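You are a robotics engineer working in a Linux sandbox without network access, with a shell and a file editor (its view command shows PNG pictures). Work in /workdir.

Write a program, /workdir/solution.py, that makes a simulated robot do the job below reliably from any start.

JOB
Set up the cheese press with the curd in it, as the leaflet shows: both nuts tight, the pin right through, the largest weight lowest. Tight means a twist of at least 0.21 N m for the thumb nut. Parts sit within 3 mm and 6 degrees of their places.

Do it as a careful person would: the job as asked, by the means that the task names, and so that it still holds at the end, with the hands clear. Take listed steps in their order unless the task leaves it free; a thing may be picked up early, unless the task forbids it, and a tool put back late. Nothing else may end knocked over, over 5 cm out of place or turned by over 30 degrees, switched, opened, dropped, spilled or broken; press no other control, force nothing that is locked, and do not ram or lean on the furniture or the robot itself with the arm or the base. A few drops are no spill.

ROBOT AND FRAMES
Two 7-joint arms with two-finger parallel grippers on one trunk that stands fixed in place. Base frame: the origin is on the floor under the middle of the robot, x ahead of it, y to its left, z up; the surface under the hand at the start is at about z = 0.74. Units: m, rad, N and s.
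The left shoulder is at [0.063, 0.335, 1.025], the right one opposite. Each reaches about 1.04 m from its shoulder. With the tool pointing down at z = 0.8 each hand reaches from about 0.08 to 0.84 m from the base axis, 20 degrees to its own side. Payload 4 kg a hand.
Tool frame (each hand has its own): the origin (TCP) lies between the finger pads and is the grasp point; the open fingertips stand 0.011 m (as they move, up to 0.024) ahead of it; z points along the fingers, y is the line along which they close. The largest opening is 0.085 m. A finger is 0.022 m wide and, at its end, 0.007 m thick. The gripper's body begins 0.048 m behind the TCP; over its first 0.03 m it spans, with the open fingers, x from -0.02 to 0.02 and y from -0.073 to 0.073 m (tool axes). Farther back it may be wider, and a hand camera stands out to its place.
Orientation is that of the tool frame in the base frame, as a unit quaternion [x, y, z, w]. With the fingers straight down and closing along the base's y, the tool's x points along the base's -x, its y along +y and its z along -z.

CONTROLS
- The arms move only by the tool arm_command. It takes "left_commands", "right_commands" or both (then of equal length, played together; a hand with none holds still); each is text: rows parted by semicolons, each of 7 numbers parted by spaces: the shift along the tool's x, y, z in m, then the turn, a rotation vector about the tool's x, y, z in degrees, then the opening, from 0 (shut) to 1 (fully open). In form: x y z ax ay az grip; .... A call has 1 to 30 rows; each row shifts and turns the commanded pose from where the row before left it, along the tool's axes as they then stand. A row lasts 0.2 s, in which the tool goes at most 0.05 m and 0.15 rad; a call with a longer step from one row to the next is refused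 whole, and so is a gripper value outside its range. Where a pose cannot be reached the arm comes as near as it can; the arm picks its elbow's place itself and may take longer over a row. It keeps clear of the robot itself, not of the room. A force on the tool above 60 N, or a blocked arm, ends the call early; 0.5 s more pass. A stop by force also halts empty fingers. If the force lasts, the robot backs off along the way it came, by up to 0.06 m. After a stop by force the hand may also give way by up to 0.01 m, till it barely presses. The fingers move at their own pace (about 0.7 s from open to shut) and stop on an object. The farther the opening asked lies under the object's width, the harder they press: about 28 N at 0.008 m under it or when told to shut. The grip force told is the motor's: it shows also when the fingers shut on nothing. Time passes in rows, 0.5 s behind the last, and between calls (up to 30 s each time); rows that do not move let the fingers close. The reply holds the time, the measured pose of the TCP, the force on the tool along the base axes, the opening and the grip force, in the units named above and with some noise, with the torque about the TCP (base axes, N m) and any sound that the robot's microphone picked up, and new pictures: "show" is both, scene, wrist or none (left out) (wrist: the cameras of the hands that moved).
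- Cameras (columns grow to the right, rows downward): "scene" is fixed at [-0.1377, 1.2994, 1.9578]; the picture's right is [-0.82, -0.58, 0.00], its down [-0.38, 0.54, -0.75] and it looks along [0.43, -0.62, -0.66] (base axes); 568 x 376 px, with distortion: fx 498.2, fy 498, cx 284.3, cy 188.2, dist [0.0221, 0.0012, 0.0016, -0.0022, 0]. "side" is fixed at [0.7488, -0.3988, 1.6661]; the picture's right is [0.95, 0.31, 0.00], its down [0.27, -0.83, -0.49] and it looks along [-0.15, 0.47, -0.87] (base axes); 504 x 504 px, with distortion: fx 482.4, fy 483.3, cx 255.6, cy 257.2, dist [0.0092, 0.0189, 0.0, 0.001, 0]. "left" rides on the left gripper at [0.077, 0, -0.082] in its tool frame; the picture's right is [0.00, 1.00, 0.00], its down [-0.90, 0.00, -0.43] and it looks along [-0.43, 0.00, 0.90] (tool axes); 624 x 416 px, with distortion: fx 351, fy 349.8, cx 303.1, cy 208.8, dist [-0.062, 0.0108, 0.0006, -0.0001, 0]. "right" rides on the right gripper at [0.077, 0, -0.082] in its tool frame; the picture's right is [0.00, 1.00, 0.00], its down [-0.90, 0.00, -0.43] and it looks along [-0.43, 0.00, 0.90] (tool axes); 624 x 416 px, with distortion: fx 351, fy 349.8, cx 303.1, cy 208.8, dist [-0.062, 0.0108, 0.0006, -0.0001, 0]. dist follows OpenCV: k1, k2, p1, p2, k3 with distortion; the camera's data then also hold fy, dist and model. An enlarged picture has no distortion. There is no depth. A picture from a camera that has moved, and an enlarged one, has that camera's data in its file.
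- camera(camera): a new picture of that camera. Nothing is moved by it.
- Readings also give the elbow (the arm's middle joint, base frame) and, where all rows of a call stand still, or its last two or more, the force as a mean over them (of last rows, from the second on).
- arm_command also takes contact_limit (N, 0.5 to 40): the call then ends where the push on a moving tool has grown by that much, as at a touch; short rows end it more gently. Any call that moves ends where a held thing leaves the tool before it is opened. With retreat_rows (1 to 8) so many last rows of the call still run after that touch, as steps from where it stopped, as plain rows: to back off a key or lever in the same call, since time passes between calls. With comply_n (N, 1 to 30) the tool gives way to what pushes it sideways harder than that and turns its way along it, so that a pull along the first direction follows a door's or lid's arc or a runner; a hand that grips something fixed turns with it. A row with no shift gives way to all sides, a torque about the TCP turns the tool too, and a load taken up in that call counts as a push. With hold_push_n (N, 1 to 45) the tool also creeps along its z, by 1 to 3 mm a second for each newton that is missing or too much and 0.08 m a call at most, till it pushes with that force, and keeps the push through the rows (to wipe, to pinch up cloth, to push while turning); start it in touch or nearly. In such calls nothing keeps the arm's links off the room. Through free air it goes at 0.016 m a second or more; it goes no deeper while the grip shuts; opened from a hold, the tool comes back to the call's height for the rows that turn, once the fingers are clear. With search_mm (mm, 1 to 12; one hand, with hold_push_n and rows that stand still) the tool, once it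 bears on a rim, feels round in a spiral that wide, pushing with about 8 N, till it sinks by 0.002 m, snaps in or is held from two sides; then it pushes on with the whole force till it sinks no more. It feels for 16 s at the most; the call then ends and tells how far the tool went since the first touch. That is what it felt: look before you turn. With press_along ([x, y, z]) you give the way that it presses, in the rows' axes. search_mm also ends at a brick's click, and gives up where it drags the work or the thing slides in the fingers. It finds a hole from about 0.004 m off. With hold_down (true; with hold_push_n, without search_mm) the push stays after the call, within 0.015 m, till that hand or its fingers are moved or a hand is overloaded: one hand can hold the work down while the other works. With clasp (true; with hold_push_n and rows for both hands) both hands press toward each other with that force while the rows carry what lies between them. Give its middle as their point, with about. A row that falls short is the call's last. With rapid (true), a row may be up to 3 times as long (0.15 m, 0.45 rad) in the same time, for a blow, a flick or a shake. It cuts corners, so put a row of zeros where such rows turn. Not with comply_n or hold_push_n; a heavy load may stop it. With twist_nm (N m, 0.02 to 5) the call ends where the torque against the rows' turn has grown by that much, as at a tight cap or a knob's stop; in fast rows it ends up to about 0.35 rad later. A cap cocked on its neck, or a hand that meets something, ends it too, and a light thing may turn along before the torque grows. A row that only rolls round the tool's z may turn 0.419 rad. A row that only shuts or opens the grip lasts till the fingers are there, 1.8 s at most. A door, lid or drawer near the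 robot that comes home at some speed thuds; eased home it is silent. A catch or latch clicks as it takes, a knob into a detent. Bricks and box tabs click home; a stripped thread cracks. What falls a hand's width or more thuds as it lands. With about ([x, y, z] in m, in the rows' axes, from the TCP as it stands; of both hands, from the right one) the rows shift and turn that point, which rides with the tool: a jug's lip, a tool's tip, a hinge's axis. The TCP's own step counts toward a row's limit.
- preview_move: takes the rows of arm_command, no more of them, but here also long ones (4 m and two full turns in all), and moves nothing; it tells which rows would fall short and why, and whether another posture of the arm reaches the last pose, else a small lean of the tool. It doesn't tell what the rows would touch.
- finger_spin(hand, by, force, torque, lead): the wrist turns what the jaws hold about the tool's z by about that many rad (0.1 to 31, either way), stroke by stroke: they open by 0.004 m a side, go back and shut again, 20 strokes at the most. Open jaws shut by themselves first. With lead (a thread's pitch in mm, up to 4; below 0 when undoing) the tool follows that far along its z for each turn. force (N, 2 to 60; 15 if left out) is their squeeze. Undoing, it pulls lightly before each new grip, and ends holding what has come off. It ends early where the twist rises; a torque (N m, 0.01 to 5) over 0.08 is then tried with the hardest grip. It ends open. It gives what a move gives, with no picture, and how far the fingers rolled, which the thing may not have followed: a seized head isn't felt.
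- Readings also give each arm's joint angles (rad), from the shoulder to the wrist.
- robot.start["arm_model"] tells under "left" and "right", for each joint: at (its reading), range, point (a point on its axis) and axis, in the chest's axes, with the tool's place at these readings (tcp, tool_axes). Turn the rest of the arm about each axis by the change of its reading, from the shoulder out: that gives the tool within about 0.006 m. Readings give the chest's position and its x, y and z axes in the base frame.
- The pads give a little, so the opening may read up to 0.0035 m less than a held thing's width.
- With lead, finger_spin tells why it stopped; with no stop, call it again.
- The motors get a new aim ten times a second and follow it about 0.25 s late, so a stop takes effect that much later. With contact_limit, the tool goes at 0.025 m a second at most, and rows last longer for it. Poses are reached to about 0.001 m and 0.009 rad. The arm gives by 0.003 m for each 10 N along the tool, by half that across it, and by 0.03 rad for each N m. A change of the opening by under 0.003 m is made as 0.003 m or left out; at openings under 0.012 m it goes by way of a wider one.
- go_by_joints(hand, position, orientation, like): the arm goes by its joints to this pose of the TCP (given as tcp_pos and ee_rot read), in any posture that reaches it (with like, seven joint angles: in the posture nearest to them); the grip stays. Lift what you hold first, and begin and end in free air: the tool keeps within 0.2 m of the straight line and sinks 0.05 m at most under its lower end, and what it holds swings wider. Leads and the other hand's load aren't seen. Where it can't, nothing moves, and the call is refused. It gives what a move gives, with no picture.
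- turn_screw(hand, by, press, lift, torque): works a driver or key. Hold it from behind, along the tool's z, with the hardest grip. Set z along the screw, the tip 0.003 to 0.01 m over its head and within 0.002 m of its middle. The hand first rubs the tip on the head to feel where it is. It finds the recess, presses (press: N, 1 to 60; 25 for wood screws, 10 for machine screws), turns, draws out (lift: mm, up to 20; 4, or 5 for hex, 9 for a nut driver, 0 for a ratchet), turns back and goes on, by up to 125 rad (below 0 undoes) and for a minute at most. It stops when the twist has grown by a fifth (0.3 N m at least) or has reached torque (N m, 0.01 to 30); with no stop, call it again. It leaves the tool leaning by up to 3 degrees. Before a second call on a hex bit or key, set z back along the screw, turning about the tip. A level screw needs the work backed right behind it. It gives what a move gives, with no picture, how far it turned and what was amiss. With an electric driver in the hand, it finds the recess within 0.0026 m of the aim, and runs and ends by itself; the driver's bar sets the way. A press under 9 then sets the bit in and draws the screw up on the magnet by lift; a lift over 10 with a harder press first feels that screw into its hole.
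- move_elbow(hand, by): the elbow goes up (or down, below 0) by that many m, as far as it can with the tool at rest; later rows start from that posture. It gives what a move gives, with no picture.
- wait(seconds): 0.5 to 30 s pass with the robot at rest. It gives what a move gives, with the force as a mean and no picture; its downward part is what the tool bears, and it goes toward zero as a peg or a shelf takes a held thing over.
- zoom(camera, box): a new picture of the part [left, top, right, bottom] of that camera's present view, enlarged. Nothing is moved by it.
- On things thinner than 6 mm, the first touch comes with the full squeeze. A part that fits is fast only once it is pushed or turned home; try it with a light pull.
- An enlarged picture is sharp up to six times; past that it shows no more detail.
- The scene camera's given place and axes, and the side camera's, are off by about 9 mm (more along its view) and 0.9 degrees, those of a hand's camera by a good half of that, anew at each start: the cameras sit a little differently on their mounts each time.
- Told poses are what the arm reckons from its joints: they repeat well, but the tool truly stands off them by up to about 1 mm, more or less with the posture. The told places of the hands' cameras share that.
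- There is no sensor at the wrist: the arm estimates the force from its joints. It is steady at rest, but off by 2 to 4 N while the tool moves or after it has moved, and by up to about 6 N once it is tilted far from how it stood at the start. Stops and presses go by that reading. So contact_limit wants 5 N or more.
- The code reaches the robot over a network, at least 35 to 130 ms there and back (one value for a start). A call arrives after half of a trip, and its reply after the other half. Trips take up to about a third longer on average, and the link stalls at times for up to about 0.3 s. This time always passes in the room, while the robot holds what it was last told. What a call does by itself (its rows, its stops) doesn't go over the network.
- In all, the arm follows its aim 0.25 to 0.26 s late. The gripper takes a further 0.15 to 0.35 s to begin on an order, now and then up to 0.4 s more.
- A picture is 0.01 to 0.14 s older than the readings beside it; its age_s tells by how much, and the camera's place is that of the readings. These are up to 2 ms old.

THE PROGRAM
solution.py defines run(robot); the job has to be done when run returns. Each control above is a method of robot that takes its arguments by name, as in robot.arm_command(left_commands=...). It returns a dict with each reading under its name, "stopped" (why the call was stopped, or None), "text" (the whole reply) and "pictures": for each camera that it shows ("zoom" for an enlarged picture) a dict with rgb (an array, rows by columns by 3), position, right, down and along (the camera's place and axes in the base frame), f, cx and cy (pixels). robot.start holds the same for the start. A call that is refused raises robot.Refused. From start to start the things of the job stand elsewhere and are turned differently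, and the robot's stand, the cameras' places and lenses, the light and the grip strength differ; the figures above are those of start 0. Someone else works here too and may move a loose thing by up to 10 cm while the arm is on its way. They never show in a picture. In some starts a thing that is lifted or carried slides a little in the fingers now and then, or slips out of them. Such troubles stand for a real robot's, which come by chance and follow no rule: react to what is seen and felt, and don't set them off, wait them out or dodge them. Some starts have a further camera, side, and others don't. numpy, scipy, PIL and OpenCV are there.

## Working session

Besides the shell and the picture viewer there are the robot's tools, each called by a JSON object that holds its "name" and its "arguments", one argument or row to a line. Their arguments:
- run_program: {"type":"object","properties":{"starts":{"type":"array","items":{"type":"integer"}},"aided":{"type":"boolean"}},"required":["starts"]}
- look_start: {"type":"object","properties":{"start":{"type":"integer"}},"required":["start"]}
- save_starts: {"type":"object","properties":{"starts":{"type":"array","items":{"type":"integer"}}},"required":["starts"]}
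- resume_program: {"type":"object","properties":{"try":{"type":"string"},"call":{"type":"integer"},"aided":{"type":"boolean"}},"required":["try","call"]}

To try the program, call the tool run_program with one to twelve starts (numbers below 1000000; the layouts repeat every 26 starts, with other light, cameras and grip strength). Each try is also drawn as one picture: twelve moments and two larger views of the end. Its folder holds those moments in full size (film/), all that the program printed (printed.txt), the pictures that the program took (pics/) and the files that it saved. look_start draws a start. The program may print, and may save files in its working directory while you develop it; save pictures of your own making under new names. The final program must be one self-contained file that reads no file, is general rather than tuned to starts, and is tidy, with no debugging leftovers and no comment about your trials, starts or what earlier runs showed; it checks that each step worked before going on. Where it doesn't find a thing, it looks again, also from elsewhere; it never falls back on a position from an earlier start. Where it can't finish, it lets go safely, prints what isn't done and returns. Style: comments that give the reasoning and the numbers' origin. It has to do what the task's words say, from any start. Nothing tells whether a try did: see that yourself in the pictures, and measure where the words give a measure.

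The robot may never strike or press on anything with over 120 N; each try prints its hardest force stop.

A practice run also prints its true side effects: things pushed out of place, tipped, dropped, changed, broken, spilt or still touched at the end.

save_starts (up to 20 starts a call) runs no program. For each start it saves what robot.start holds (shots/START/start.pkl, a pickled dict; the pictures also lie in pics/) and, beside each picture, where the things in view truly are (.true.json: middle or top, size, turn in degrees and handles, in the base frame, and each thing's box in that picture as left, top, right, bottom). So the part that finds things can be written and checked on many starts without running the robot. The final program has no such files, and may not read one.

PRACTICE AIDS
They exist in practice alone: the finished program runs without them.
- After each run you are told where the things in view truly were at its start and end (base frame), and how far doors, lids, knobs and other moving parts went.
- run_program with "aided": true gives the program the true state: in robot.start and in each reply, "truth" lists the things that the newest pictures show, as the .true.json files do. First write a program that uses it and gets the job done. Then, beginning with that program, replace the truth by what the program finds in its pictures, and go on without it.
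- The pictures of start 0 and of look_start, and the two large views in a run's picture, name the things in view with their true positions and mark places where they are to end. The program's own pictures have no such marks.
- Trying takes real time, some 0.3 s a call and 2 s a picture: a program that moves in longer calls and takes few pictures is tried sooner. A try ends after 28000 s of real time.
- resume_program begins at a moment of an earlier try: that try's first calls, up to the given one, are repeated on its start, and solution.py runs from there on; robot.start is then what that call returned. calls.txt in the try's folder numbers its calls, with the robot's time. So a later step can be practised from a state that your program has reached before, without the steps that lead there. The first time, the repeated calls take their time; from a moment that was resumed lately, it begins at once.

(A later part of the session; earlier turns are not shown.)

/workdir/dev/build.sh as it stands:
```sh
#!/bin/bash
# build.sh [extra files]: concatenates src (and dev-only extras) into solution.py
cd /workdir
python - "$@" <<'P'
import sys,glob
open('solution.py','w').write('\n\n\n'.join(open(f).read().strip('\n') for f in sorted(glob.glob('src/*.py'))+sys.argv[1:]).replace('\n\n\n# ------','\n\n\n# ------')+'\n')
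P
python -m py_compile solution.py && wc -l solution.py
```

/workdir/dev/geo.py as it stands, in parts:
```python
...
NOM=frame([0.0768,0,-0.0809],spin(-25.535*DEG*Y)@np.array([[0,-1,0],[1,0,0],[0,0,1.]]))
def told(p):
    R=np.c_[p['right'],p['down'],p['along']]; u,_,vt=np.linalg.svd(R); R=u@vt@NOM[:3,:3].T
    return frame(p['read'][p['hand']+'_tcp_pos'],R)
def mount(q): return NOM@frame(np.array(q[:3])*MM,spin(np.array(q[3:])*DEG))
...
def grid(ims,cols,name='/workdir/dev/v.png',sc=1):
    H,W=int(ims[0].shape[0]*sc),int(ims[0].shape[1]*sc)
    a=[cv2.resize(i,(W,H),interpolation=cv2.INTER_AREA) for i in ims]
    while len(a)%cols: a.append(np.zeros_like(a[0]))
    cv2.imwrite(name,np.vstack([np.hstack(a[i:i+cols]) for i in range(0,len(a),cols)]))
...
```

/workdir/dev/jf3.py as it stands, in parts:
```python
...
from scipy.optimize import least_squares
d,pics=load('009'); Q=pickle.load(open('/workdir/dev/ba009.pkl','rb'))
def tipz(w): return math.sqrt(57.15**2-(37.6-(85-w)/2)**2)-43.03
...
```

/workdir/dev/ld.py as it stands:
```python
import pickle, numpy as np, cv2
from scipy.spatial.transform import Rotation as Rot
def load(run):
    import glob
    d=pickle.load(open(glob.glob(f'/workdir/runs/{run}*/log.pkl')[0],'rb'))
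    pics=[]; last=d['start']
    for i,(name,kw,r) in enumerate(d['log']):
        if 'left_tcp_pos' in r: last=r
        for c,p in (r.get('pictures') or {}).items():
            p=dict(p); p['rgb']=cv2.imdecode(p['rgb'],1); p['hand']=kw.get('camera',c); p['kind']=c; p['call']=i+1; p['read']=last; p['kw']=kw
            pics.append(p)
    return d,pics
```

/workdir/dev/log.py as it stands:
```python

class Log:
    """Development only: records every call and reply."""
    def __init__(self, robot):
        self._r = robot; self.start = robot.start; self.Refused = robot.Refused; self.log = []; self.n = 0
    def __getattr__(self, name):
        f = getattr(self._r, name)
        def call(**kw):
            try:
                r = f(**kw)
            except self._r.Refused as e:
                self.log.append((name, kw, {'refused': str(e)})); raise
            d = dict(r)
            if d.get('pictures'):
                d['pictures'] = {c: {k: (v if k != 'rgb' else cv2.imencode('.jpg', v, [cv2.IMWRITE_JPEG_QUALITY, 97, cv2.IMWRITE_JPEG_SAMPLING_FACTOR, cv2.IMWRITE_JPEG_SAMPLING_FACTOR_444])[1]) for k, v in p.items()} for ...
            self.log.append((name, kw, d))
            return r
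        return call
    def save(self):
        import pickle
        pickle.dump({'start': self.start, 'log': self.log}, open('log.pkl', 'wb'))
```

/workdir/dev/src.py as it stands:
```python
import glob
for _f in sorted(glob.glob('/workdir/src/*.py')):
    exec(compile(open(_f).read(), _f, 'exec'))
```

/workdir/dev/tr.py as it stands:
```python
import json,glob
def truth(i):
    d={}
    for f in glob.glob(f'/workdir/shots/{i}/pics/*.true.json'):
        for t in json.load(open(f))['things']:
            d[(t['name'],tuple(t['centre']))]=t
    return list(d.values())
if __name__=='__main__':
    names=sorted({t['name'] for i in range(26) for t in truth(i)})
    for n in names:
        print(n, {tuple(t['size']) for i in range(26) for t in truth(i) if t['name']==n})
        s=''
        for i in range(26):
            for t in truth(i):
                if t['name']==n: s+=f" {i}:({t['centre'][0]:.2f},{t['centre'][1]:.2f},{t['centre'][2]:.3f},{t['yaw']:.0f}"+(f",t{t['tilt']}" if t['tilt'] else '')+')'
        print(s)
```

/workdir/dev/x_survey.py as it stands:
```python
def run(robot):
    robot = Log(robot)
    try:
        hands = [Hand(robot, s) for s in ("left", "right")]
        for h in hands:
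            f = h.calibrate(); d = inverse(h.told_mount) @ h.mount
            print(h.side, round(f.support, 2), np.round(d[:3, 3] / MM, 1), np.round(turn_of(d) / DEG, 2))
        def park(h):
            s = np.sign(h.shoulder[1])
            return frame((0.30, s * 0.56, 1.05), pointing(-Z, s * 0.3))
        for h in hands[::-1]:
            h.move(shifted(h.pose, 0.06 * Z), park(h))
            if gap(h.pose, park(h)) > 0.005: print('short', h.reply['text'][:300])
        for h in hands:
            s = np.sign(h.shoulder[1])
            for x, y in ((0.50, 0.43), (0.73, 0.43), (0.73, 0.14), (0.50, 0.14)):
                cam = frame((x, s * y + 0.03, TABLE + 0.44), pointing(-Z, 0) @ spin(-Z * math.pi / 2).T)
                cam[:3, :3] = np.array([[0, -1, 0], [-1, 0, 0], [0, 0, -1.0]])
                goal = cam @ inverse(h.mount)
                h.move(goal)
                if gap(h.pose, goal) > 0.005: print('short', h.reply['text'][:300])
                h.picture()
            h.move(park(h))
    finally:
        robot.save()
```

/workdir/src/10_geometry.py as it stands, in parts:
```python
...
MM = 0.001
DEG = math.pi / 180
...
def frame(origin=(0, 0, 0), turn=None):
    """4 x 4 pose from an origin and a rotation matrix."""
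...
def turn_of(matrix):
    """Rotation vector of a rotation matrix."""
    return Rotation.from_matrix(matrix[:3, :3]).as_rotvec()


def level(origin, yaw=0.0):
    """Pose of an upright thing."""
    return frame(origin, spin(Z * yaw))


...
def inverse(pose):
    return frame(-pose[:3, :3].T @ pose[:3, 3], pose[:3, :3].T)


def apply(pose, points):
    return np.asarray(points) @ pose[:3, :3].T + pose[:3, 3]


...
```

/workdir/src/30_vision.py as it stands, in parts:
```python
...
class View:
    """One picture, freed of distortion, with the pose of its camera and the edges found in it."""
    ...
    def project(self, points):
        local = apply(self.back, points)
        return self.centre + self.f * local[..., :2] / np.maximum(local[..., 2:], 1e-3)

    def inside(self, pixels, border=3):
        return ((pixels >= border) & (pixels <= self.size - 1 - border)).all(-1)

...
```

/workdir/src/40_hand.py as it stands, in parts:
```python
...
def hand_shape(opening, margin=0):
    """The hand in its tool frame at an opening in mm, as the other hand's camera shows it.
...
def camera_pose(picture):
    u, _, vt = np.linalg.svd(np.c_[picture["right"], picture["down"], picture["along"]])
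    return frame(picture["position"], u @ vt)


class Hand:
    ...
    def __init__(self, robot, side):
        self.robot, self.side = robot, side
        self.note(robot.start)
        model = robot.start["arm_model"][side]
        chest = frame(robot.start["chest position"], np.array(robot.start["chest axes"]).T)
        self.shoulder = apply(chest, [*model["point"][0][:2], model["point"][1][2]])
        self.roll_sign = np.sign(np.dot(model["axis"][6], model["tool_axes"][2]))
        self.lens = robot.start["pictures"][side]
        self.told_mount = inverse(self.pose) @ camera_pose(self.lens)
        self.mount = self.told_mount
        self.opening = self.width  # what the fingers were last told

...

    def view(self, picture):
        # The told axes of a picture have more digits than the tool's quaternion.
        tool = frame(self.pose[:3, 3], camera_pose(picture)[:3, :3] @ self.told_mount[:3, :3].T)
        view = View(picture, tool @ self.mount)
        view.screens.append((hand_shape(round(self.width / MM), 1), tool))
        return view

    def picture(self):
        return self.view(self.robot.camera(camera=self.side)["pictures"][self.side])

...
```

```bash
cd /workdir; python - <<'E'
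exec(open('/workdir/dev/geo.py').read())
for run in ('009','010_start19','010_start2'):
    d,pics=load(run)
    for h in ('left','right'):
        W=[];T=[];P=[];PT=[]
        for p in pics:
            if p['hand']!=h: continue
            r=p['read']; A=frame(r[h+'_tcp_pos'],Rotation.from_quat(r[h+'_ee_rot']).as_matrix()); B=camera_pose(p)@inverse(NOM)
            W.append(turn_of(B@inverse(A))/DEG); T.append(turn_of(inverse(A)@B)/DEG); P.append((B-A)[:3,3]/MM); PT.append((inverse(A)@B)[:3,3]/MM)
        print(run,h,len(W),'rot world',np.mean(W,0),np.std(W,0),'tool',np.mean(T,0),np.std(T,0),'pos world',np.mean(P,0),np.std(P,0),'tool',np.mean(PT,0),np.std(PT,0))
class R: pass
for i in range(0,26,3):
    s=pickle.load(open(f'shots/{i}/start.pkl','rb'))
    for h in ('left','right'):
        m=s['arm_model'][h]; A=frame(np.array(m['tcp'])+s['chest position'],np.array(s['chest axes']).T@np.array(m['tool_axes']).T); B=camera_pose(s['pictures'][h])@inverse(NOM)
        print(i,h,turn_of(inverse(A)@B)/DEG,(B-A)[:3,3]/MM,(A[:3,3]-s[h+'_tcp_pos'])/MM,s['chest position'],s['chest axes'][0])
E
```

```text
009 left 80 rot world [ 0.01 -0.04  0.1 ] [0.04 0.05 0.04] tool [-0.01  0.01 -0.1 ] [0.07 0.05 0.04] pos world [ 0.28  0.86 -0.2 ] [0.23 0.23 0.15] tool [-0.01  0.55  0.19] [0.57 0.53 0.18]
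009 right 44 rot world [ 0.01 -0.09  0.1 ] [0.05 0.06 0.05] tool [-0.03  0.03 -0.1 ] [0.07 0.09 0.05] pos world [0.13 0.58 0.07] [0.23 0.25 0.25] tool [ 0.13  0.29 -0.1 ] [0.41 0.43 0.25]
010_start19 left 13 rot world [-0.01 -0.04 -0.05] [0.02 0.06 0.02] tool [-0.01  0.05  0.05] [0.02 0.06 0.02] pos world [ 0.71  0.46 -0.38] [0.14 0.19 0.08] tool [ 0.43 -0.11  0.38] [0.58 0.49 0.08]
010_start19 right 13 rot world [ 0.01 -0.02 -0.  ] [0.04 0.06 0.04] tool [0.03 0.05 0.  ] [0.03 0.04 0.04] pos world [0.45 0.48 0.23] [0.17 0.2  0.08] tool [ 0.35 -0.17 -0.23] [0.36 0.47 0.08]
010_start2 left 13 rot world [ 0.05 -0.07 -0.05] [0.05 0.05 0.05] tool [0.02 0.06 0.05] [0.07 0.05 0.05] pos world [ 0.9   0.76 -0.41] [0.16 0.15 0.16] tool [ 0.45 -0.28  0.41] [0.79 0.72 0.16]
010_start2 right 13 rot world [-0.   -0.08 -0.02] [0.05 0.06 0.04] tool [-0.02  0.09  0.02] [0.05 0.06 0.04] pos world [0.47 0.65 0.01] [0.19 0.23 0.07] tool [ 0.35 -0.2  -0.01] [0.52 0.55 0.07]
0 left [ 0.13 -0.01 -0.  ] [-0.9  -0.28 -0.3 ] [-0.2  0.1  0.1] [-0.0, -0.0001, 1.025] [1.0, -0.0002, 0.0]
0 right [ 0.12 -0.01  0.  ] [-0.83 -0.43  0.17] [-0.1  0.   0.1] [-0.0, -0.0001, 1.025] [1.0, -0.0002, 0.0]
3 left [-0.02  0.05 -0.06] [ 0.73  0.19 -0.28] [-0.1  0.   0.1] [0.0002, -0.0001, 1.0248] [1.0, -0.0002, 0.0]
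3 right [-0.02  0.06 -0.04] [ 0.18  0.55 -0.03] [ 0.2  0.  -0. ] [0.0002, -0.0001, 1.0248] [1.0, -0.0002, 0.0]
6 left [0.05 0.05 0.06] [ 0.67 -0.9  -0.02] [ 0.   0.1 -0.4] [0.0, 0.0001, 1.0245] [1.0, -0.0002, 0.0]
6 right [0.03 0.07 0.05] [ 0.28 -0.47  0.39] [0.1 0.3 0. ] [0.0, 0.0001, 1.0245] [1.0, -0.0002, 0.0]
9 left [ 0.01  0.08 -0.03] [-1.24 -0.08 -0.23] [ 0.   0.  -0.1] [0.0002, -0.0, 1.0247] [1.0, -0.0002, 0.0]
9 right [ 0.01  0.08 -0.  ] [-0.97 -0.19  0.04] [0.2 0.  0.1] [0.0002, -0.0, 1.0247] [1.0, -0.0002, 0.0]
12 left [-0.05  0.01  0.01] [ 0.68  0.73 -0.52] [ 0.1 -0.1  0.2] [0.0, -0.0, 1.0249] [1.0, 0.0, 0.0]
12 right [-0.04 -0.    0.02] [ 0.33  0.58 -0.07] [0.2 0.  0.1] [0.0, -0.0, 1.0249] [1.0, 0.0, 0.0]
15 left [-0.02 -0.02 -0.1 ] [ 0.22  0.62 -0.18] [ 0.   0.2 -0. ] [0.0001, 0.0002, 1.0247] [1.0, -0.0002, 0.0]
15 right [-0.02 -0.02 -0.12] [0.25 0.45 0.35] [ 0.2  0.4 -0.2] [0.0001, 0.0002, 1.0247] [1.0, -0.0002, 0.0]
18 left [-0.01  0.    0.  ] [-1.   -0.39 -0.5 ] [-0.2  0.1  0.1] [-0.0001, 0.0, 1.0248] [1.0, -0.0002, 0.0]
18 right [-0.02  0.01 -0.01] [-0.7 -0.6 -0.1] [-0.1  0.3  0. ] [-0.0001, 0.0, 1.0248] [1.0, -0.0002, 0.0]
21 left [ 0.07  0.11 -0.04] [-1.19 -0.95 -0.49] [0.  0.1 0.3] [-0.0, 0.0001, 1.0249] [1.0, 0.0, 0.0]
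21 right [ 0.06  0.11 -0.05] [-0.78 -0.68 -0.28] [0.  0.  0.1] [-0.0, 0.0001, 1.0249] [1.0, 0.0, 0.0]
24 left [-0.07  0.02 -0.02] [ 1.01 -0.1  -0.58] [0.  0.  0.1] [0.0, -0.0001, 1.0249] [1.0, -0.0002, 0.0]
24 right [-0.07  0.02 -0.02] [0.61 0.07 0.01] [-0.1  0.   0.2] [0.0, -0.0001, 1.0249] [1.0, -0.0002, 0.0]
```

```bash
cd /workdir; python - <<'E'
import re
s=open('src/40_hand.py').read()
old=s[s.index("    def view(self, picture):"):s.index("    def picture(self):")]
s=s.replace(old,'''    def view(self, picture):
        view = View(picture, self.pose @ self.mount)
        view.screens.append((hand_shape(round(self.width / MM), 1), self.pose))
        return view

''')
open('src/40_hand.py','w').write(s)
s=open('dev/geo.py').read()
s=s.replace("    return frame(p['read'][p['hand']+'_tcp_pos'],R)","    return frame(p['read'][p['hand']+'_tcp_pos'],Rotation.from_quat(p['read'][p['hand']+'_ee_rot']).as_matrix())")
open('dev/geo.py','w').write(s)
E
dev/build.sh dev/log.py dev/x_survey.py
```

```text
742 solution.py
```

{"name": "run_program", "arguments": {
  "starts": [0,17]
}}

```text
start 0: the program crashed; ended at 1 s after 5 calls; force stops 0; side effects: none; picture: runs/011_start0/film.png
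truly, at the start (base frame, m): cheese press base middle [0.744, 0.165, 0.812], turned -66.0 degrees; whey dish middle [0.649, 0.447, 0.749], turned -90.0 degrees; cheese mould middle [0.679, 0.602, 0.769], turned 83.0 degrees; round of curd middle [0.816, 0.409, 0.766], turned -92.0 degrees; wooden follower middle [0.58, 0.574, 0.754], turned 35.0 degrees; head rail middle [0.497, 0.272, 0.772], turned -107.0 degrees; press plunger middle [0.592, -0.152, 0.771], turned -126.0 degrees; press arm middle [0.58, 0.147, 0.769], turned -90.0 degrees; pivot pin middle [0.816, -0.18, 0.747], turned -108.0 degrees; large iron weight middle [0.76, -0.238, 0.746], turned -77.0 degrees; middle iron weight middle [0.594, -0.055, 0.746], turned -12.0 degrees; small iron weight middle [0.668, -0.176, 0.746], turned 118.0 degrees; thumb nut middle [0.488, 0.416, 0.747], turned -79.0 degrees; thumb nut middle [0.466, -0.102, 0.747], turned 82.0 degrees; pin holder middle [0.815, -0.115, 0.753], turned -56.0 degrees; curd saucer middle [0.816, 0.409, 0.747], turned -92.0 degrees
truly, at the end (base frame, m): cheese press base middle [0.744, 0.165, 0.812], turned -66.0 degrees; whey dish middle [0.649, 0.447, 0.749], turned -90.0 degrees; cheese mould middle [0.679, 0.602, 0.769], turned 83.0 degrees; round of curd middle [0.816, 0.409, 0.766], turned -92.0 degrees; wooden follower middle [0.58, 0.574, 0.754], turned 35.0 degrees; head rail middle [0.497, 0.272, 0.772], turned -107.0 degrees; press plunger middle [0.592, -0.152, 0.771], turned -126.0 degrees; press arm middle [0.58, 0.147, 0.769], turned -90.0 degrees; pivot pin middle [0.816, -0.18, 0.747], turned -108.0 degrees; large iron weight middle [0.76, -0.238, 0.746], turned -77.0 degrees; middle iron weight middle [0.594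, -0.055, 0.746], turned -12.0 degrees; small iron weight middle [0.668, -0.176, 0.746], turned 118.0 degrees; thumb nut middle [0.488, 0.416, 0.747], turned -79.0 degrees; thumb nut middle [0.466, -0.102, 0.747], turned 82.0 degrees; pin holder middle [0.815, -0.115, 0.753], turned -56.0 degrees; curd saucer middle [0.816, 0.409, 0.747], turned -92.0 degrees
left 0.97 [ 2.2  0.5 -3.8] [-0.49 -0.11 -0.43]
right 0.98 [ 0.4  2.1 -3.4] [0.11 0.04 0.07]
Traceback (most recent call last):
  File "solution.py", line 729, in run
    h.move(shifted(h.pose, 0.06 * Z), park(h))
    ~~~~~~^^^^^^^^^^^^^^^^^^^^^^^^^^^^^^^^^^^^
  File "solution.py", line 650, in move
    return self.play(poses[1:] + poses[-1:], **options)
           ~~~~~~~~~^^^^^^^^^^^^^^^^^^^^^^^^^^^^^^^^^^^
  File "solution.py", line 638, in play
    self.note(self.robot.arm_command(**{f"{self.side}_commands": "; ".join(rows[first:first + 30])}, **options))
              ~~~~~~~~~~~~~~~~~~~~~~^^^^^^^^^^^^^^^^^^^^^^^^^^^^^^^^^^^^^^^^^^^^^^^^^^^^^^^^^^^^^^^^^^^^^^^^^^^
  File "solution.py", line 704, in call
    r = f(**kw)
Refused: 1.00118 is not a number from 0 to 1

start 17: the program crashed; ended at 1 s after 5 calls; force stops 0; side effects: none; picture: runs/011_start17/film.png
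truly, at the start (base frame, m): cheese press base middle [0.728, -0.056, 0.812], turned -82.0 degrees; whey dish middle [0.63, 0.207, 0.749], turned -99.0 degrees; cheese mould middle [0.563, 0.4, 0.769], turned -151.0 degrees; round of curd middle [0.781, 0.251, 0.766], turned -98.0 degrees; wooden follower middle [0.837, 0.397, 0.754], turned -174.0 degrees; head rail middle [0.503, 0.076, 0.772], turned -85.0 degrees; press plunger middle [0.531, -0.27, 0.771], turned -30.0 degrees; press arm middle [0.605, -0.062, 0.769], turned -89.0 degrees; pivot pin middle [0.766, -0.345, 0.753], turned 164.0 degrees; large iron weight middle [0.637, -0.466, 0.746], turned 89.0 degrees; middle iron weight middle [0.668, -0.322, 0.746], turned -155.0 degrees; small iron weight middle [0.518, -0.401, 0.746], turned -35.0 degrees; thumb nut middle [0.583, 0.122, 0.747], turned -88.0 degrees; thumb nut middle [0.491, -0.174, 0.747], turned -36.0 degrees; pin holder middle [0.795, -0.299, 0.753], turned -97.0 degrees
truly, at the end (base frame, m): cheese press base middle [0.728, -0.056, 0.812], turned -82.0 degrees; whey dish middle [0.63, 0.207, 0.749], turned -99.0 degrees; cheese mould middle [0.563, 0.4, 0.769], turned -151.0 degrees; round of curd middle [0.781, 0.251, 0.766], turned -98.0 degrees; wooden follower middle [0.837, 0.397, 0.754], turned -174.0 degrees; head rail middle [0.503, 0.076, 0.772], turned -85.0 degrees; press plunger middle [0.531, -0.27, 0.771], turned -30.0 degrees; press arm middle [0.605, -0.062, 0.769], turned -89.0 degrees; pivot pin middle [0.766, -0.345, 0.753], turned 164.0 degrees; large iron weight middle [0.637, -0.466, 0.746], turned 89.0 degrees; middle iron weight middle [0.668, -0.322, 0.746], turned -155.0 degrees; small iron weight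 middle [0.518, -0.401, 0.746], turned -35.0 degrees; thumb nut middle [0.583, 0.122, 0.747], turned -88.0 degrees; thumb nut middle [0.491, -0.174, 0.747], turned -36.0 degrees; pin holder middle [0.795, -0.299, 0.753], turned -97.0 degrees
left 0.92 [-2.8  3.6  2.8] [-0.13 -0.07 -0.32]
right 0.99 [-1.8 -4.1 -7.1] [-0.06  0.39 -0.17]
Traceback (most recent call last):
  File "solution.py", line 729, in run
    h.move(shifted(h.pose, 0.06 * Z), park(h))
    ~~~~~~^^^^^^^^^^^^^^^^^^^^^^^^^^^^^^^^^^^^
  File "solution.py", line 650, in move
    return self.play(poses[1:] + poses[-1:], **options)
           ~~~~~~~~~^^^^^^^^^^^^^^^^^^^^^^^^^^^^^^^^^^^
  File "solution.py", line 638, in play
    self.note(self.robot.arm_command(**{f"{self.side}_commands": "; ".join(rows[first:first + 30])}, **options))
              ~~~~~~~~~~~~~~~~~~~~~~^^^^^^^^^^^^^^^^^^^^^^^^^^^^^^^^^^^^^^^^^^^^^^^^^^^^^^^^^^^^^^^^^^^^^^^^^^^
  File "solution.py", line 704, in call
    r = f(**kw)
Refused: 1.00235 is not a number from 0 to 1
```

```bash
cd /workdir; sed -i 's/self.opening = self.width  # what/self.opening = min(self.width, OPEN)  # what/' src/40_hand.py; dev/build.sh dev/log.py dev/x_survey.py
```

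```text
742 solution.py
```

{"name": "run_program", "arguments": {
  "starts": [0,2,4,7,17,18]
}}

```text
start 0: the program ran to its end; ended at 39 s after 24 calls; force stops 0; side effects: none; picture: runs/012_start0/film.png
truly, at the start (base frame, m): cheese press base middle [0.744, 0.165, 0.812], turned -66.0 degrees; whey dish middle [0.649, 0.447, 0.749], turned -90.0 degrees; cheese mould middle [0.679, 0.602, 0.769], turned 83.0 degrees; round of curd middle [0.816, 0.409, 0.766], turned -92.0 degrees; wooden follower middle [0.58, 0.574, 0.754], turned 35.0 degrees; head rail middle [0.497, 0.272, 0.772], turned -107.0 degrees; press plunger middle [0.592, -0.152, 0.771], turned -126.0 degrees; press arm middle [0.58, 0.147, 0.769], turned -90.0 degrees; pivot pin middle [0.816, -0.18, 0.747], turned -108.0 degrees; large iron weight middle [0.76, -0.238, 0.746], turned -77.0 degrees; middle iron weight middle [0.594, -0.055, 0.746], turned -12.0 degrees; small iron weight middle [0.668, -0.176, 0.746], turned 118.0 degrees; thumb nut middle [0.488, 0.416, 0.747], turned -79.0 degrees; thumb nut middle [0.466, -0.102, 0.747], turned 82.0 degrees; pin holder middle [0.815, -0.115, 0.753], turned -56.0 degrees; curd saucer middle [0.816, 0.409, 0.747], turned -92.0 degrees
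truly, at the end (base frame, m): cheese press base middle [0.744, 0.165, 0.812], turned -66.0 degrees; whey dish middle [0.649, 0.447, 0.749], turned -90.0 degrees; cheese mould middle [0.679, 0.602, 0.769], turned 83.0 degrees; round of curd middle [0.816, 0.409, 0.766], turned -92.0 degrees; wooden follower middle [0.58, 0.574, 0.754], turned 35.0 degrees; head rail middle [0.497, 0.272, 0.772], turned -107.0 degrees; press plunger middle [0.592, -0.152, 0.771], turned -126.0 degrees; press arm middle [0.58, 0.147, 0.769], turned -90.0 degrees; pivot pin middle [0.816, -0.18, 0.747], turned -108.0 degrees; large iron weight middle [0.76, -0.238, 0.746], turned -77.0 degrees; middle iron weight middle [0.594, -0.055, 0.746], turned -12.0 degrees; small iron weight middle [0.668, -0.176, 0.746], turned 118.0 degrees; thumb nut middle [0.488, 0.416, 0.747], turned -79.0 degrees; thumb nut middle [0.466, -0.102, 0.747], turned 82.0 degrees
left 0.97 [ 2.3  0.5 -3.8] [-0.49 -0.12 -0.42]
right 0.98 [ 0.4  2.1 -3.4] [0.1  0.04 0.07]

start 2: the program ran to its end; ended at 38 s after 24 calls; force stops 0; side effects: none; picture: runs/012_start2/film.png
truly, at the start (base frame, m): cheese press base middle [0.686, 0.037, 0.812], turned -92.0 degrees; whey dish middle [0.619, 0.29, 0.749], turned 108.0 degrees; cheese mould middle [0.536, 0.42, 0.769], turned 120.0 degrees; round of curd middle [0.762, 0.324, 0.766], turned -99.0 degrees; wooden follower middle [0.876, 0.459, 0.754], turned 47.0 degrees; head rail middle [0.503, 0.083, 0.772], turned 90.0 degrees; press plunger middle [0.837, -0.143, 0.771], turned 158.0 degrees; press arm middle [0.579, 0.027, 0.769], turned -92.0 degrees; pivot pin middle [0.684, -0.288, 0.755], turned -60.0 degrees;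 large iron weight middle [0.575, -0.335, 0.746], turned 90.0 degrees; middle iron weight middle [0.544, -0.212, 0.746], turned -99.0 degrees; small iron weight middle [0.475, -0.25, 0.746], turned -52.0 degrees; thumb nut middle [0.49, 0.269, 0.747], turned 135.0 degrees; thumb nut middle [0.517, -0.143, 0.747], turned 96.0 degrees; pin holder middle [0.694, -0.236, 0.753], turned -95.0 degrees; curd saucer middle [0.762, 0.324, 0.747], turned -99.0 degrees
truly, at the end (base frame, m): cheese press base middle [0.686, 0.037, 0.812], turned -92.0 degrees; whey dish middle [0.619, 0.29, 0.749], turned 108.0 degrees; cheese mould middle [0.536, 0.42, 0.769], turned 120.0 degrees; round of curd middle [0.762, 0.324, 0.766], turned -99.0 degrees; wooden follower middle [0.876, 0.459, 0.754], turned 47.0 degrees; head rail middle [0.503, 0.083, 0.772], turned 90.0 degrees; press plunger middle [0.837, -0.143, 0.771], turned 158.0 degrees; press arm middle [0.579, 0.027, 0.769], turned -92.0 degrees; pivot pin middle [0.684, -0.288, 0.755], turned -60.0 degrees; large iron weight middle [0.575, -0.335, 0.746], turned 90.0 degrees; middle iron weight middle [0.544, -0.212, 0.746], turned -99.0 degrees; small iron weight middle [0.475, -0.25, 0.746], turned -52.0 degrees; thumb nut middle [0.49, 0.269, 0.747], turned 135.0 degrees; thumb nut middle [0.517, -0.143, 0.747], turned 96.0 degrees
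left 0.96 [-0.5  0.3 -9.7] [-0.29 -0.49 -0.12]
right 0.96 [0.8 1.4 8.3] [0.07 0.13 0.19]

start 4: the program ran to its end; ended at 36 s after 24 calls; force stops 0; side effects: none; picture: runs/012_start4/film.png
truly, at the start (base frame, m): cheese press base middle [0.665, 0.115, 0.812], turned -85.0 degrees; whey dish middle [0.513, 0.331, 0.749], turned -16.0 degrees; cheese mould middle [0.497, 0.475, 0.769], turned -62.0 degrees; round of curd middle [0.686, 0.408, 0.766], turned -76.0 degrees; wooden follower middle [0.812, 0.403, 0.754], turned 42.0 degrees; head rail middle [0.414, 0.152, 0.772], turned -91.0 degrees; press plunger middle [0.639, -0.126, 0.771], turned 165.0 degrees; press arm middle [0.526, 0.03, 0.769], turned -97.0 degrees; pivot pin middle [0.708, -0.155, 0.76], turned -102.0 degrees; large iron weight middle [0.666, -0.268, 0.746], turned -34.0 degrees; middle iron weight middle [0.628, -0.181, 0.746], turned 175.0 degrees; small iron weight middle [0.468, -0.159, 0.746], turned -65.0 degrees; thumb nut middle [0.536, 0.23, 0.747], turned -2.0 degrees; thumb nut middle [0.435, -0.08, 0.747], turned 4.0 degrees; curd saucer middle [0.686, 0.408, 0.747], turned -76.0 degrees; pin holder middle [0.712, -0.131, 0.753], turned -102.0 degrees
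truly, at the end (base frame, m): cheese press base middle [0.665, 0.115, 0.812], turned -85.0 degrees; whey dish middle [0.513, 0.331, 0.749], turned -16.0 degrees; cheese mould middle [0.497, 0.475, 0.769], turned -62.0 degrees; round of curd middle [0.686, 0.408, 0.766], turned -76.0 degrees; wooden follower middle [0.812, 0.403, 0.754], turned 42.0 degrees; head rail middle [0.414, 0.152, 0.772], turned -91.0 degrees; press plunger middle [0.639, -0.126, 0.771], turned 165.0 degrees; press arm middle [0.526, 0.03, 0.769], turned -97.0 degrees; pivot pin middle [0.708, -0.155, 0.76], turned -102.0 degrees; large iron weight middle [0.666, -0.268, 0.746], turned -34.0 degrees; middle iron weight middle [0.628, -0.181, 0.746], turned 175.0 degrees; small iron weight middle [0.468, -0.159, 0.746], turned -65.0 degrees; thumb nut middle [0.536, 0.23, 0.747], turned -2.0 degrees; thumb nut middle [0.435, -0.08, 0.747], turned 4.0 degrees
left 0.94 [2.1 1.  5.6] [ 0.04 -0.29 -0.26]
right 0.95 [-1.6  7.2 -6.3] [ 0.04 -0.24  0.31]

start 7: the program ran to its end; ended at 37 s after 24 calls; force stops 0; side effects: none; picture: runs/012_start7/film.png
truly, at the start (base frame, m): cheese press base middle [0.708, 0.038, 0.812], turned 90.0 degrees; whey dish middle [0.612, 0.281, 0.749], turned -69.0 degrees; cheese mould middle [0.495, 0.436, 0.769], turned -126.0 degrees; round of curd middle [0.766, 0.281, 0.766], turned -92.0 degrees; wooden follower middle [0.854, 0.411, 0.754], turned 27.0 degrees; head rail middle [0.466, 0.041, 0.772], turned 82.0 degrees; press plunger middle [0.584, 0.057, 0.771], turned -98.0 degrees; press arm middle [0.53, 0.047, 0.769], turned -90.0 degrees; pivot pin middle [0.635, -0.217, 0.747], turned 98.0 degrees; large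 iron weight middle [0.638, -0.395, 0.746], turned -129.0 degrees; middle iron weight middle [0.596, -0.115, 0.746], turned -3.0 degrees; small iron weight middle [0.469, -0.131, 0.746], turned -8.0 degrees; thumb nut middle [0.474, 0.224, 0.747], turned 100.0 degrees; thumb nut middle [0.404, -0.209, 0.747], turned -33.0 degrees; pin holder middle [0.702, -0.21, 0.753], turned -90.0 degrees
truly, at the end (base frame, m): cheese press base middle [0.708, 0.038, 0.812], turned 90.0 degrees; whey dish middle [0.612, 0.281, 0.749], turned -69.0 degrees; cheese mould middle [0.495, 0.436, 0.769], turned -126.0 degrees; round of curd middle [0.766, 0.281, 0.766], turned -92.0 degrees; wooden follower middle [0.854, 0.411, 0.754], turned 27.0 degrees; head rail middle [0.466, 0.041, 0.772], turned 82.0 degrees; press plunger middle [0.584, 0.057, 0.771], turned -98.0 degrees; press arm middle [0.53, 0.047, 0.769], turned -90.0 degrees; pivot pin middle [0.635, -0.217, 0.747], turned 98.0 degrees; large iron weight middle [0.638, -0.395, 0.746], turned -129.0 degrees; middle iron weight middle [0.596, -0.115, 0.746], turned -3.0 degrees; small iron weight middle [0.469, -0.131, 0.746], turned -8.0 degrees; thumb nut middle [0.474, 0.224, 0.747], turned 100.0 degrees; thumb nut middle [0.404, -0.209, 0.747], turned -33.0 degrees
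left 0.93 [ 1.4 -0.6  0.2] [-0.   -0.65  0.01]
right 0.85 [-4.   3.   2.2] [ 0.24 -0.15  0.49]

start 17: the program ran to its end; ended at 39 s after 24 calls; force stops 0; side effects: none; picture: runs/012_start17/film.png
truly, at the start (base frame, m): cheese press base middle [0.728, -0.056, 0.812], turned -82.0 degrees; whey dish middle [0.63, 0.207, 0.749], turned -99.0 degrees; cheese mould middle [0.563, 0.4, 0.769], turned -151.0 degrees; round of curd middle [0.781, 0.251, 0.766], turned -98.0 degrees; wooden follower middle [0.837, 0.397, 0.754], turned -174.0 degrees; head rail middle [0.503, 0.076, 0.772], turned -85.0 degrees; press plunger middle [0.531, -0.27, 0.771], turned -30.0 degrees; press arm middle [0.605, -0.062, 0.769], turned -89.0 degrees; pivot pin middle [0.766, -0.345, 0.753], turned 164.0 degrees; large iron weight middle [0.637, -0.466, 0.746], turned 89.0 degrees; middle iron weight middle [0.668, -0.322, 0.746], turned -155.0 degrees; small iron weight middle [0.518, -0.401, 0.746], turned -35.0 degrees; thumb nut middle [0.583, 0.122, 0.747], turned -88.0 degrees; thumb nut middle [0.491, -0.174, 0.747], turned -36.0 degrees; pin holder middle [0.795, -0.299, 0.753], turned -97.0 degrees
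truly, at the end (base frame, m): cheese press base middle [0.728, -0.056, 0.812], turned -82.0 degrees; whey dish middle [0.63, 0.207, 0.749], turned -99.0 degrees; cheese mould middle [0.563, 0.4, 0.769], turned -151.0 degrees; round of curd middle [0.781, 0.251, 0.766], turned -98.0 degrees; wooden follower middle [0.837, 0.397, 0.754], turned -174.0 degrees; head rail middle [0.503, 0.076, 0.772], turned -85.0 degrees; press plunger middle [0.531, -0.27, 0.771], turned -30.0 degrees; press arm middle [0.605, -0.062, 0.769], turned -89.0 degrees; pivot pin middle [0.766, -0.345, 0.753], turned 164.0 degrees; large iron weight middle [0.637, -0.466, 0.746], turned 89.0 degrees; middle iron weight middle [0.668, -0.322, 0.746], turned -155.0 degrees; small iron weight middle [0.518, -0.401, 0.746], turned -35.0 degrees; thumb nut middle [0.583, 0.122, 0.747], turned -88.0 degrees; thumb nut middle [0.491, -0.174, 0.747], turned -36.0 degrees
left 0.92 [-2.8  3.6  2.8] [-0.14 -0.06 -0.32]
right 0.99 [-1.8 -4.1 -7.1] [-0.06  0.38 -0.17]

start 18: the program ran to its end; ended at 40 s after 24 calls; force stops 0; side effects: none; picture: runs/012_start18/film.png
truly, at the start (base frame, m): cheese press base middle [0.594, -0.058, 0.812], turned -92.0 degrees; whey dish middle [0.496, 0.239, 0.749], turned -86.0 degrees; cheese mould middle [0.37, 0.327, 0.769], turned -79.0 degrees; round of curd middle [0.71, 0.223, 0.766], turned -93.0 degrees; wooden follower middle [0.463, 0.354, 0.754], turned -73.0 degrees; head rail middle [0.376, 0.008, 0.772], turned -91.0 degrees; press plunger middle [0.732, -0.127, 0.771], turned 146.0 degrees; press arm middle [0.445, -0.043, 0.769], turned -87.0 degrees; pivot pin middle [0.638, -0.362, 0.75], turned -81.0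 degrees; large iron weight middle [0.545, -0.427, 0.746], turned 21.0 degrees; middle iron weight middle [0.527, -0.28, 0.746], turned 167.0 degrees; small iron weight middle [0.467, -0.449, 0.746], turned -108.0 degrees; thumb nut middle [0.454, 0.142, 0.747], turned 98.0 degrees; thumb nut middle [0.462, -0.272, 0.747], turned 160.0 degrees; curd saucer middle [0.71, 0.223, 0.747], turned -93.0 degrees; pin holder middle [0.656, -0.31, 0.753], turned -83.0 degrees
truly, at the end (base frame, m): cheese press base middle [0.594, -0.058, 0.812], turned -92.0 degrees; whey dish middle [0.496, 0.239, 0.749], turned -86.0 degrees; cheese mould middle [0.37, 0.327, 0.769], turned -79.0 degrees; round of curd middle [0.71, 0.223, 0.766], turned -93.0 degrees; wooden follower middle [0.463, 0.354, 0.754], turned -73.0 degrees; head rail middle [0.376, 0.008, 0.772], turned -91.0 degrees; press plunger middle [0.732, -0.127, 0.771], turned 146.0 degrees; press arm middle [0.445, -0.043, 0.769], turned -87.0 degrees; pivot pin middle [0.638, -0.362, 0.75], turned -81.0 degrees; large iron weight middle [0.545, -0.427, 0.746], turned 21.0 degrees; middle iron weight middle [0.527, -0.28, 0.746], turned 167.0 degrees; small iron weight middle [0.467, -0.449, 0.746], turned -108.0 degrees; thumb nut middle [0.454, 0.142, 0.747], turned 98.0 degrees; thumb nut middle [0.462, -0.272, 0.747], turned 160.0 degrees
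left 0.96 [ 3.2 -0.3 -3.4] [ 0.69  0.32 -0.15]
right 0.93 [ 4.4 -0.2  2.4] [-0.33 -0.06  0.1 ]
```

```bash
cd /workdir; cat > /tmp/a.py <<'E'
exec(open('/workdir/dev/geo.py').read())
d,pics=load('012_start2')
ims=[p['rgb'][:,:,::-1] for p in pics[4:]]
d,pics=load('012_start18')
ims+=[pics[k]['rgb'][:,:,::-1] for k in (5,6,9,10)]
grid(ims,3)
E
python /tmp/a.py
```

```text
(no output)
```

View /workdir/dev/v.png

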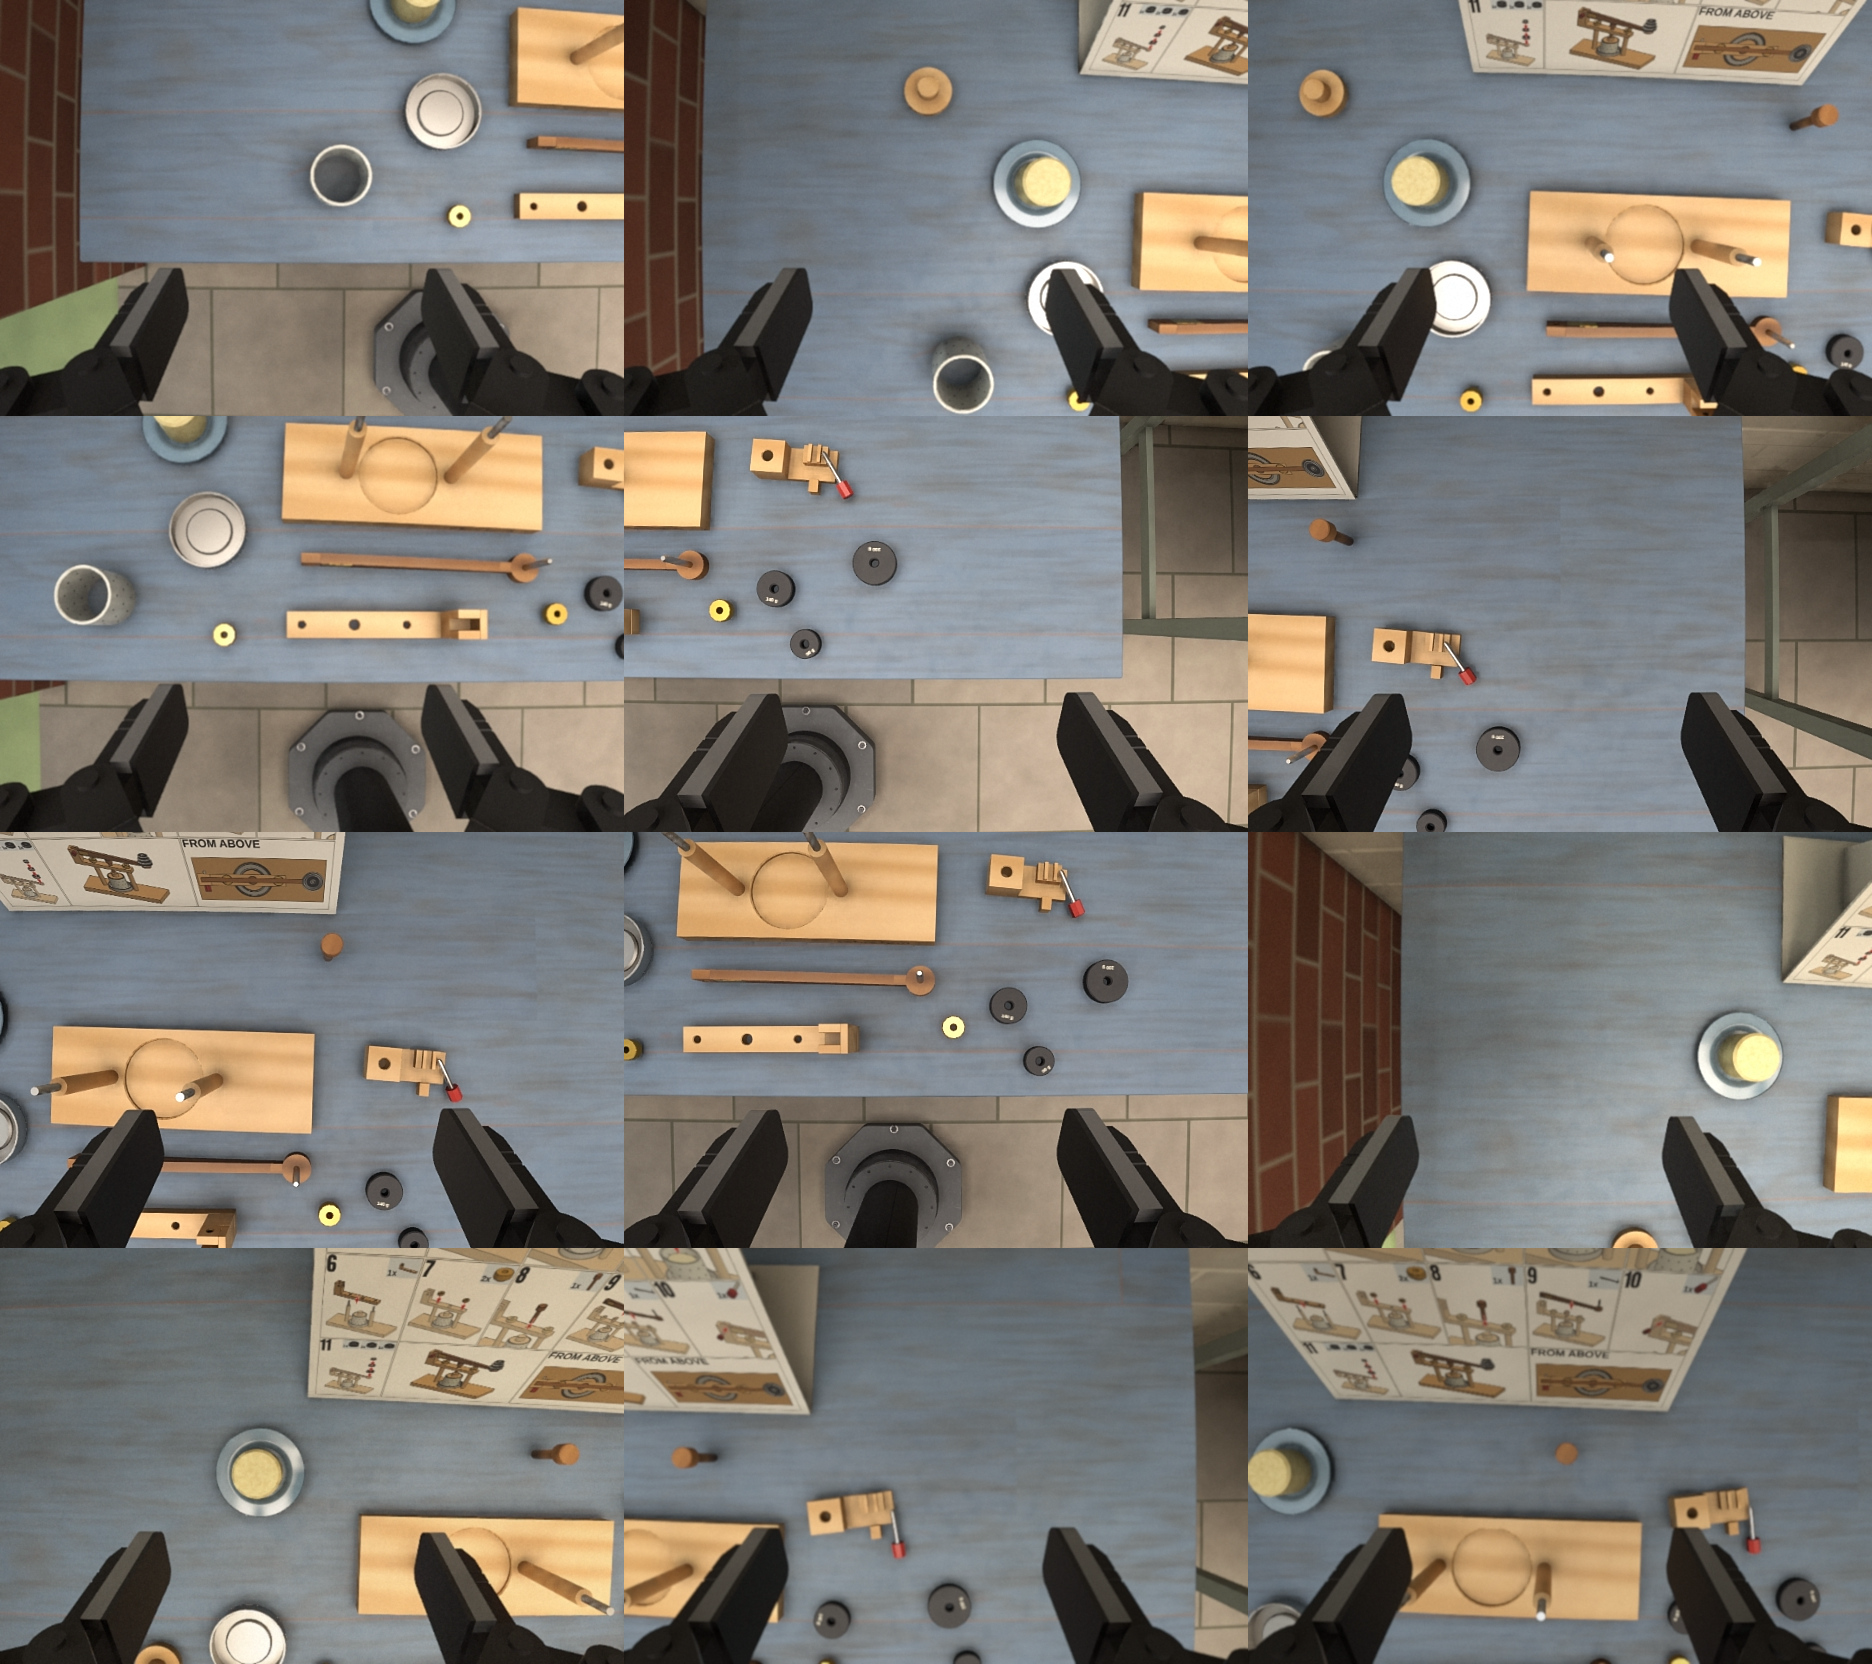

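```bash
cd /workdir; cat > /tmp/a.py <<'E'
exec(open('/workdir/dev/geo.py').read())
d,pics=load('009'); Q=pickle.load(open('/workdir/dev/ba009.pkl','rb'))
t=[t for t in truth(15) if 'holder' in t['name']][0]; print(t)
P=level([*t['centre'][:2],0.74],t['yaw']*DEG)
ims=[]
for i,p in enumerate(pics):
    if p['kind']!='zoom': continue
    v=View(p,told(p)@mount(Q[p['hand']])); px=v.project(apply(P,np.array([[-.045,0,.01],[.045,0,.01]])))
    if v.inside(px).all() and apply(v.back,P[:3,3])[2]>0:
        print(i,p['f'],apply(inverse(P),v.eye)*1000)
        im=v.rgb[:,:,::-1].copy(); cv2.putText(im,str(i),(5,25),0,.8,(0,0,255),2); ims.append(im)
grid(ims[:6],3)
E
python /tmp/a.py
```

```text
{'name': 'pin holder', 'centre': [0.652, -0.21, 0.753], 'size': [0.1, 0.056, 0.026], 'yaw': -90.0, 'tilt': 0, 'foot_top_z': [0.74, 0.766]}
90 1432.9 [  29.62 -218.35  300.33]
97 1733.0 [  29.82 -380.94  229.48]
104 1354.1 [ 142.77 -193.44  282.93]
```

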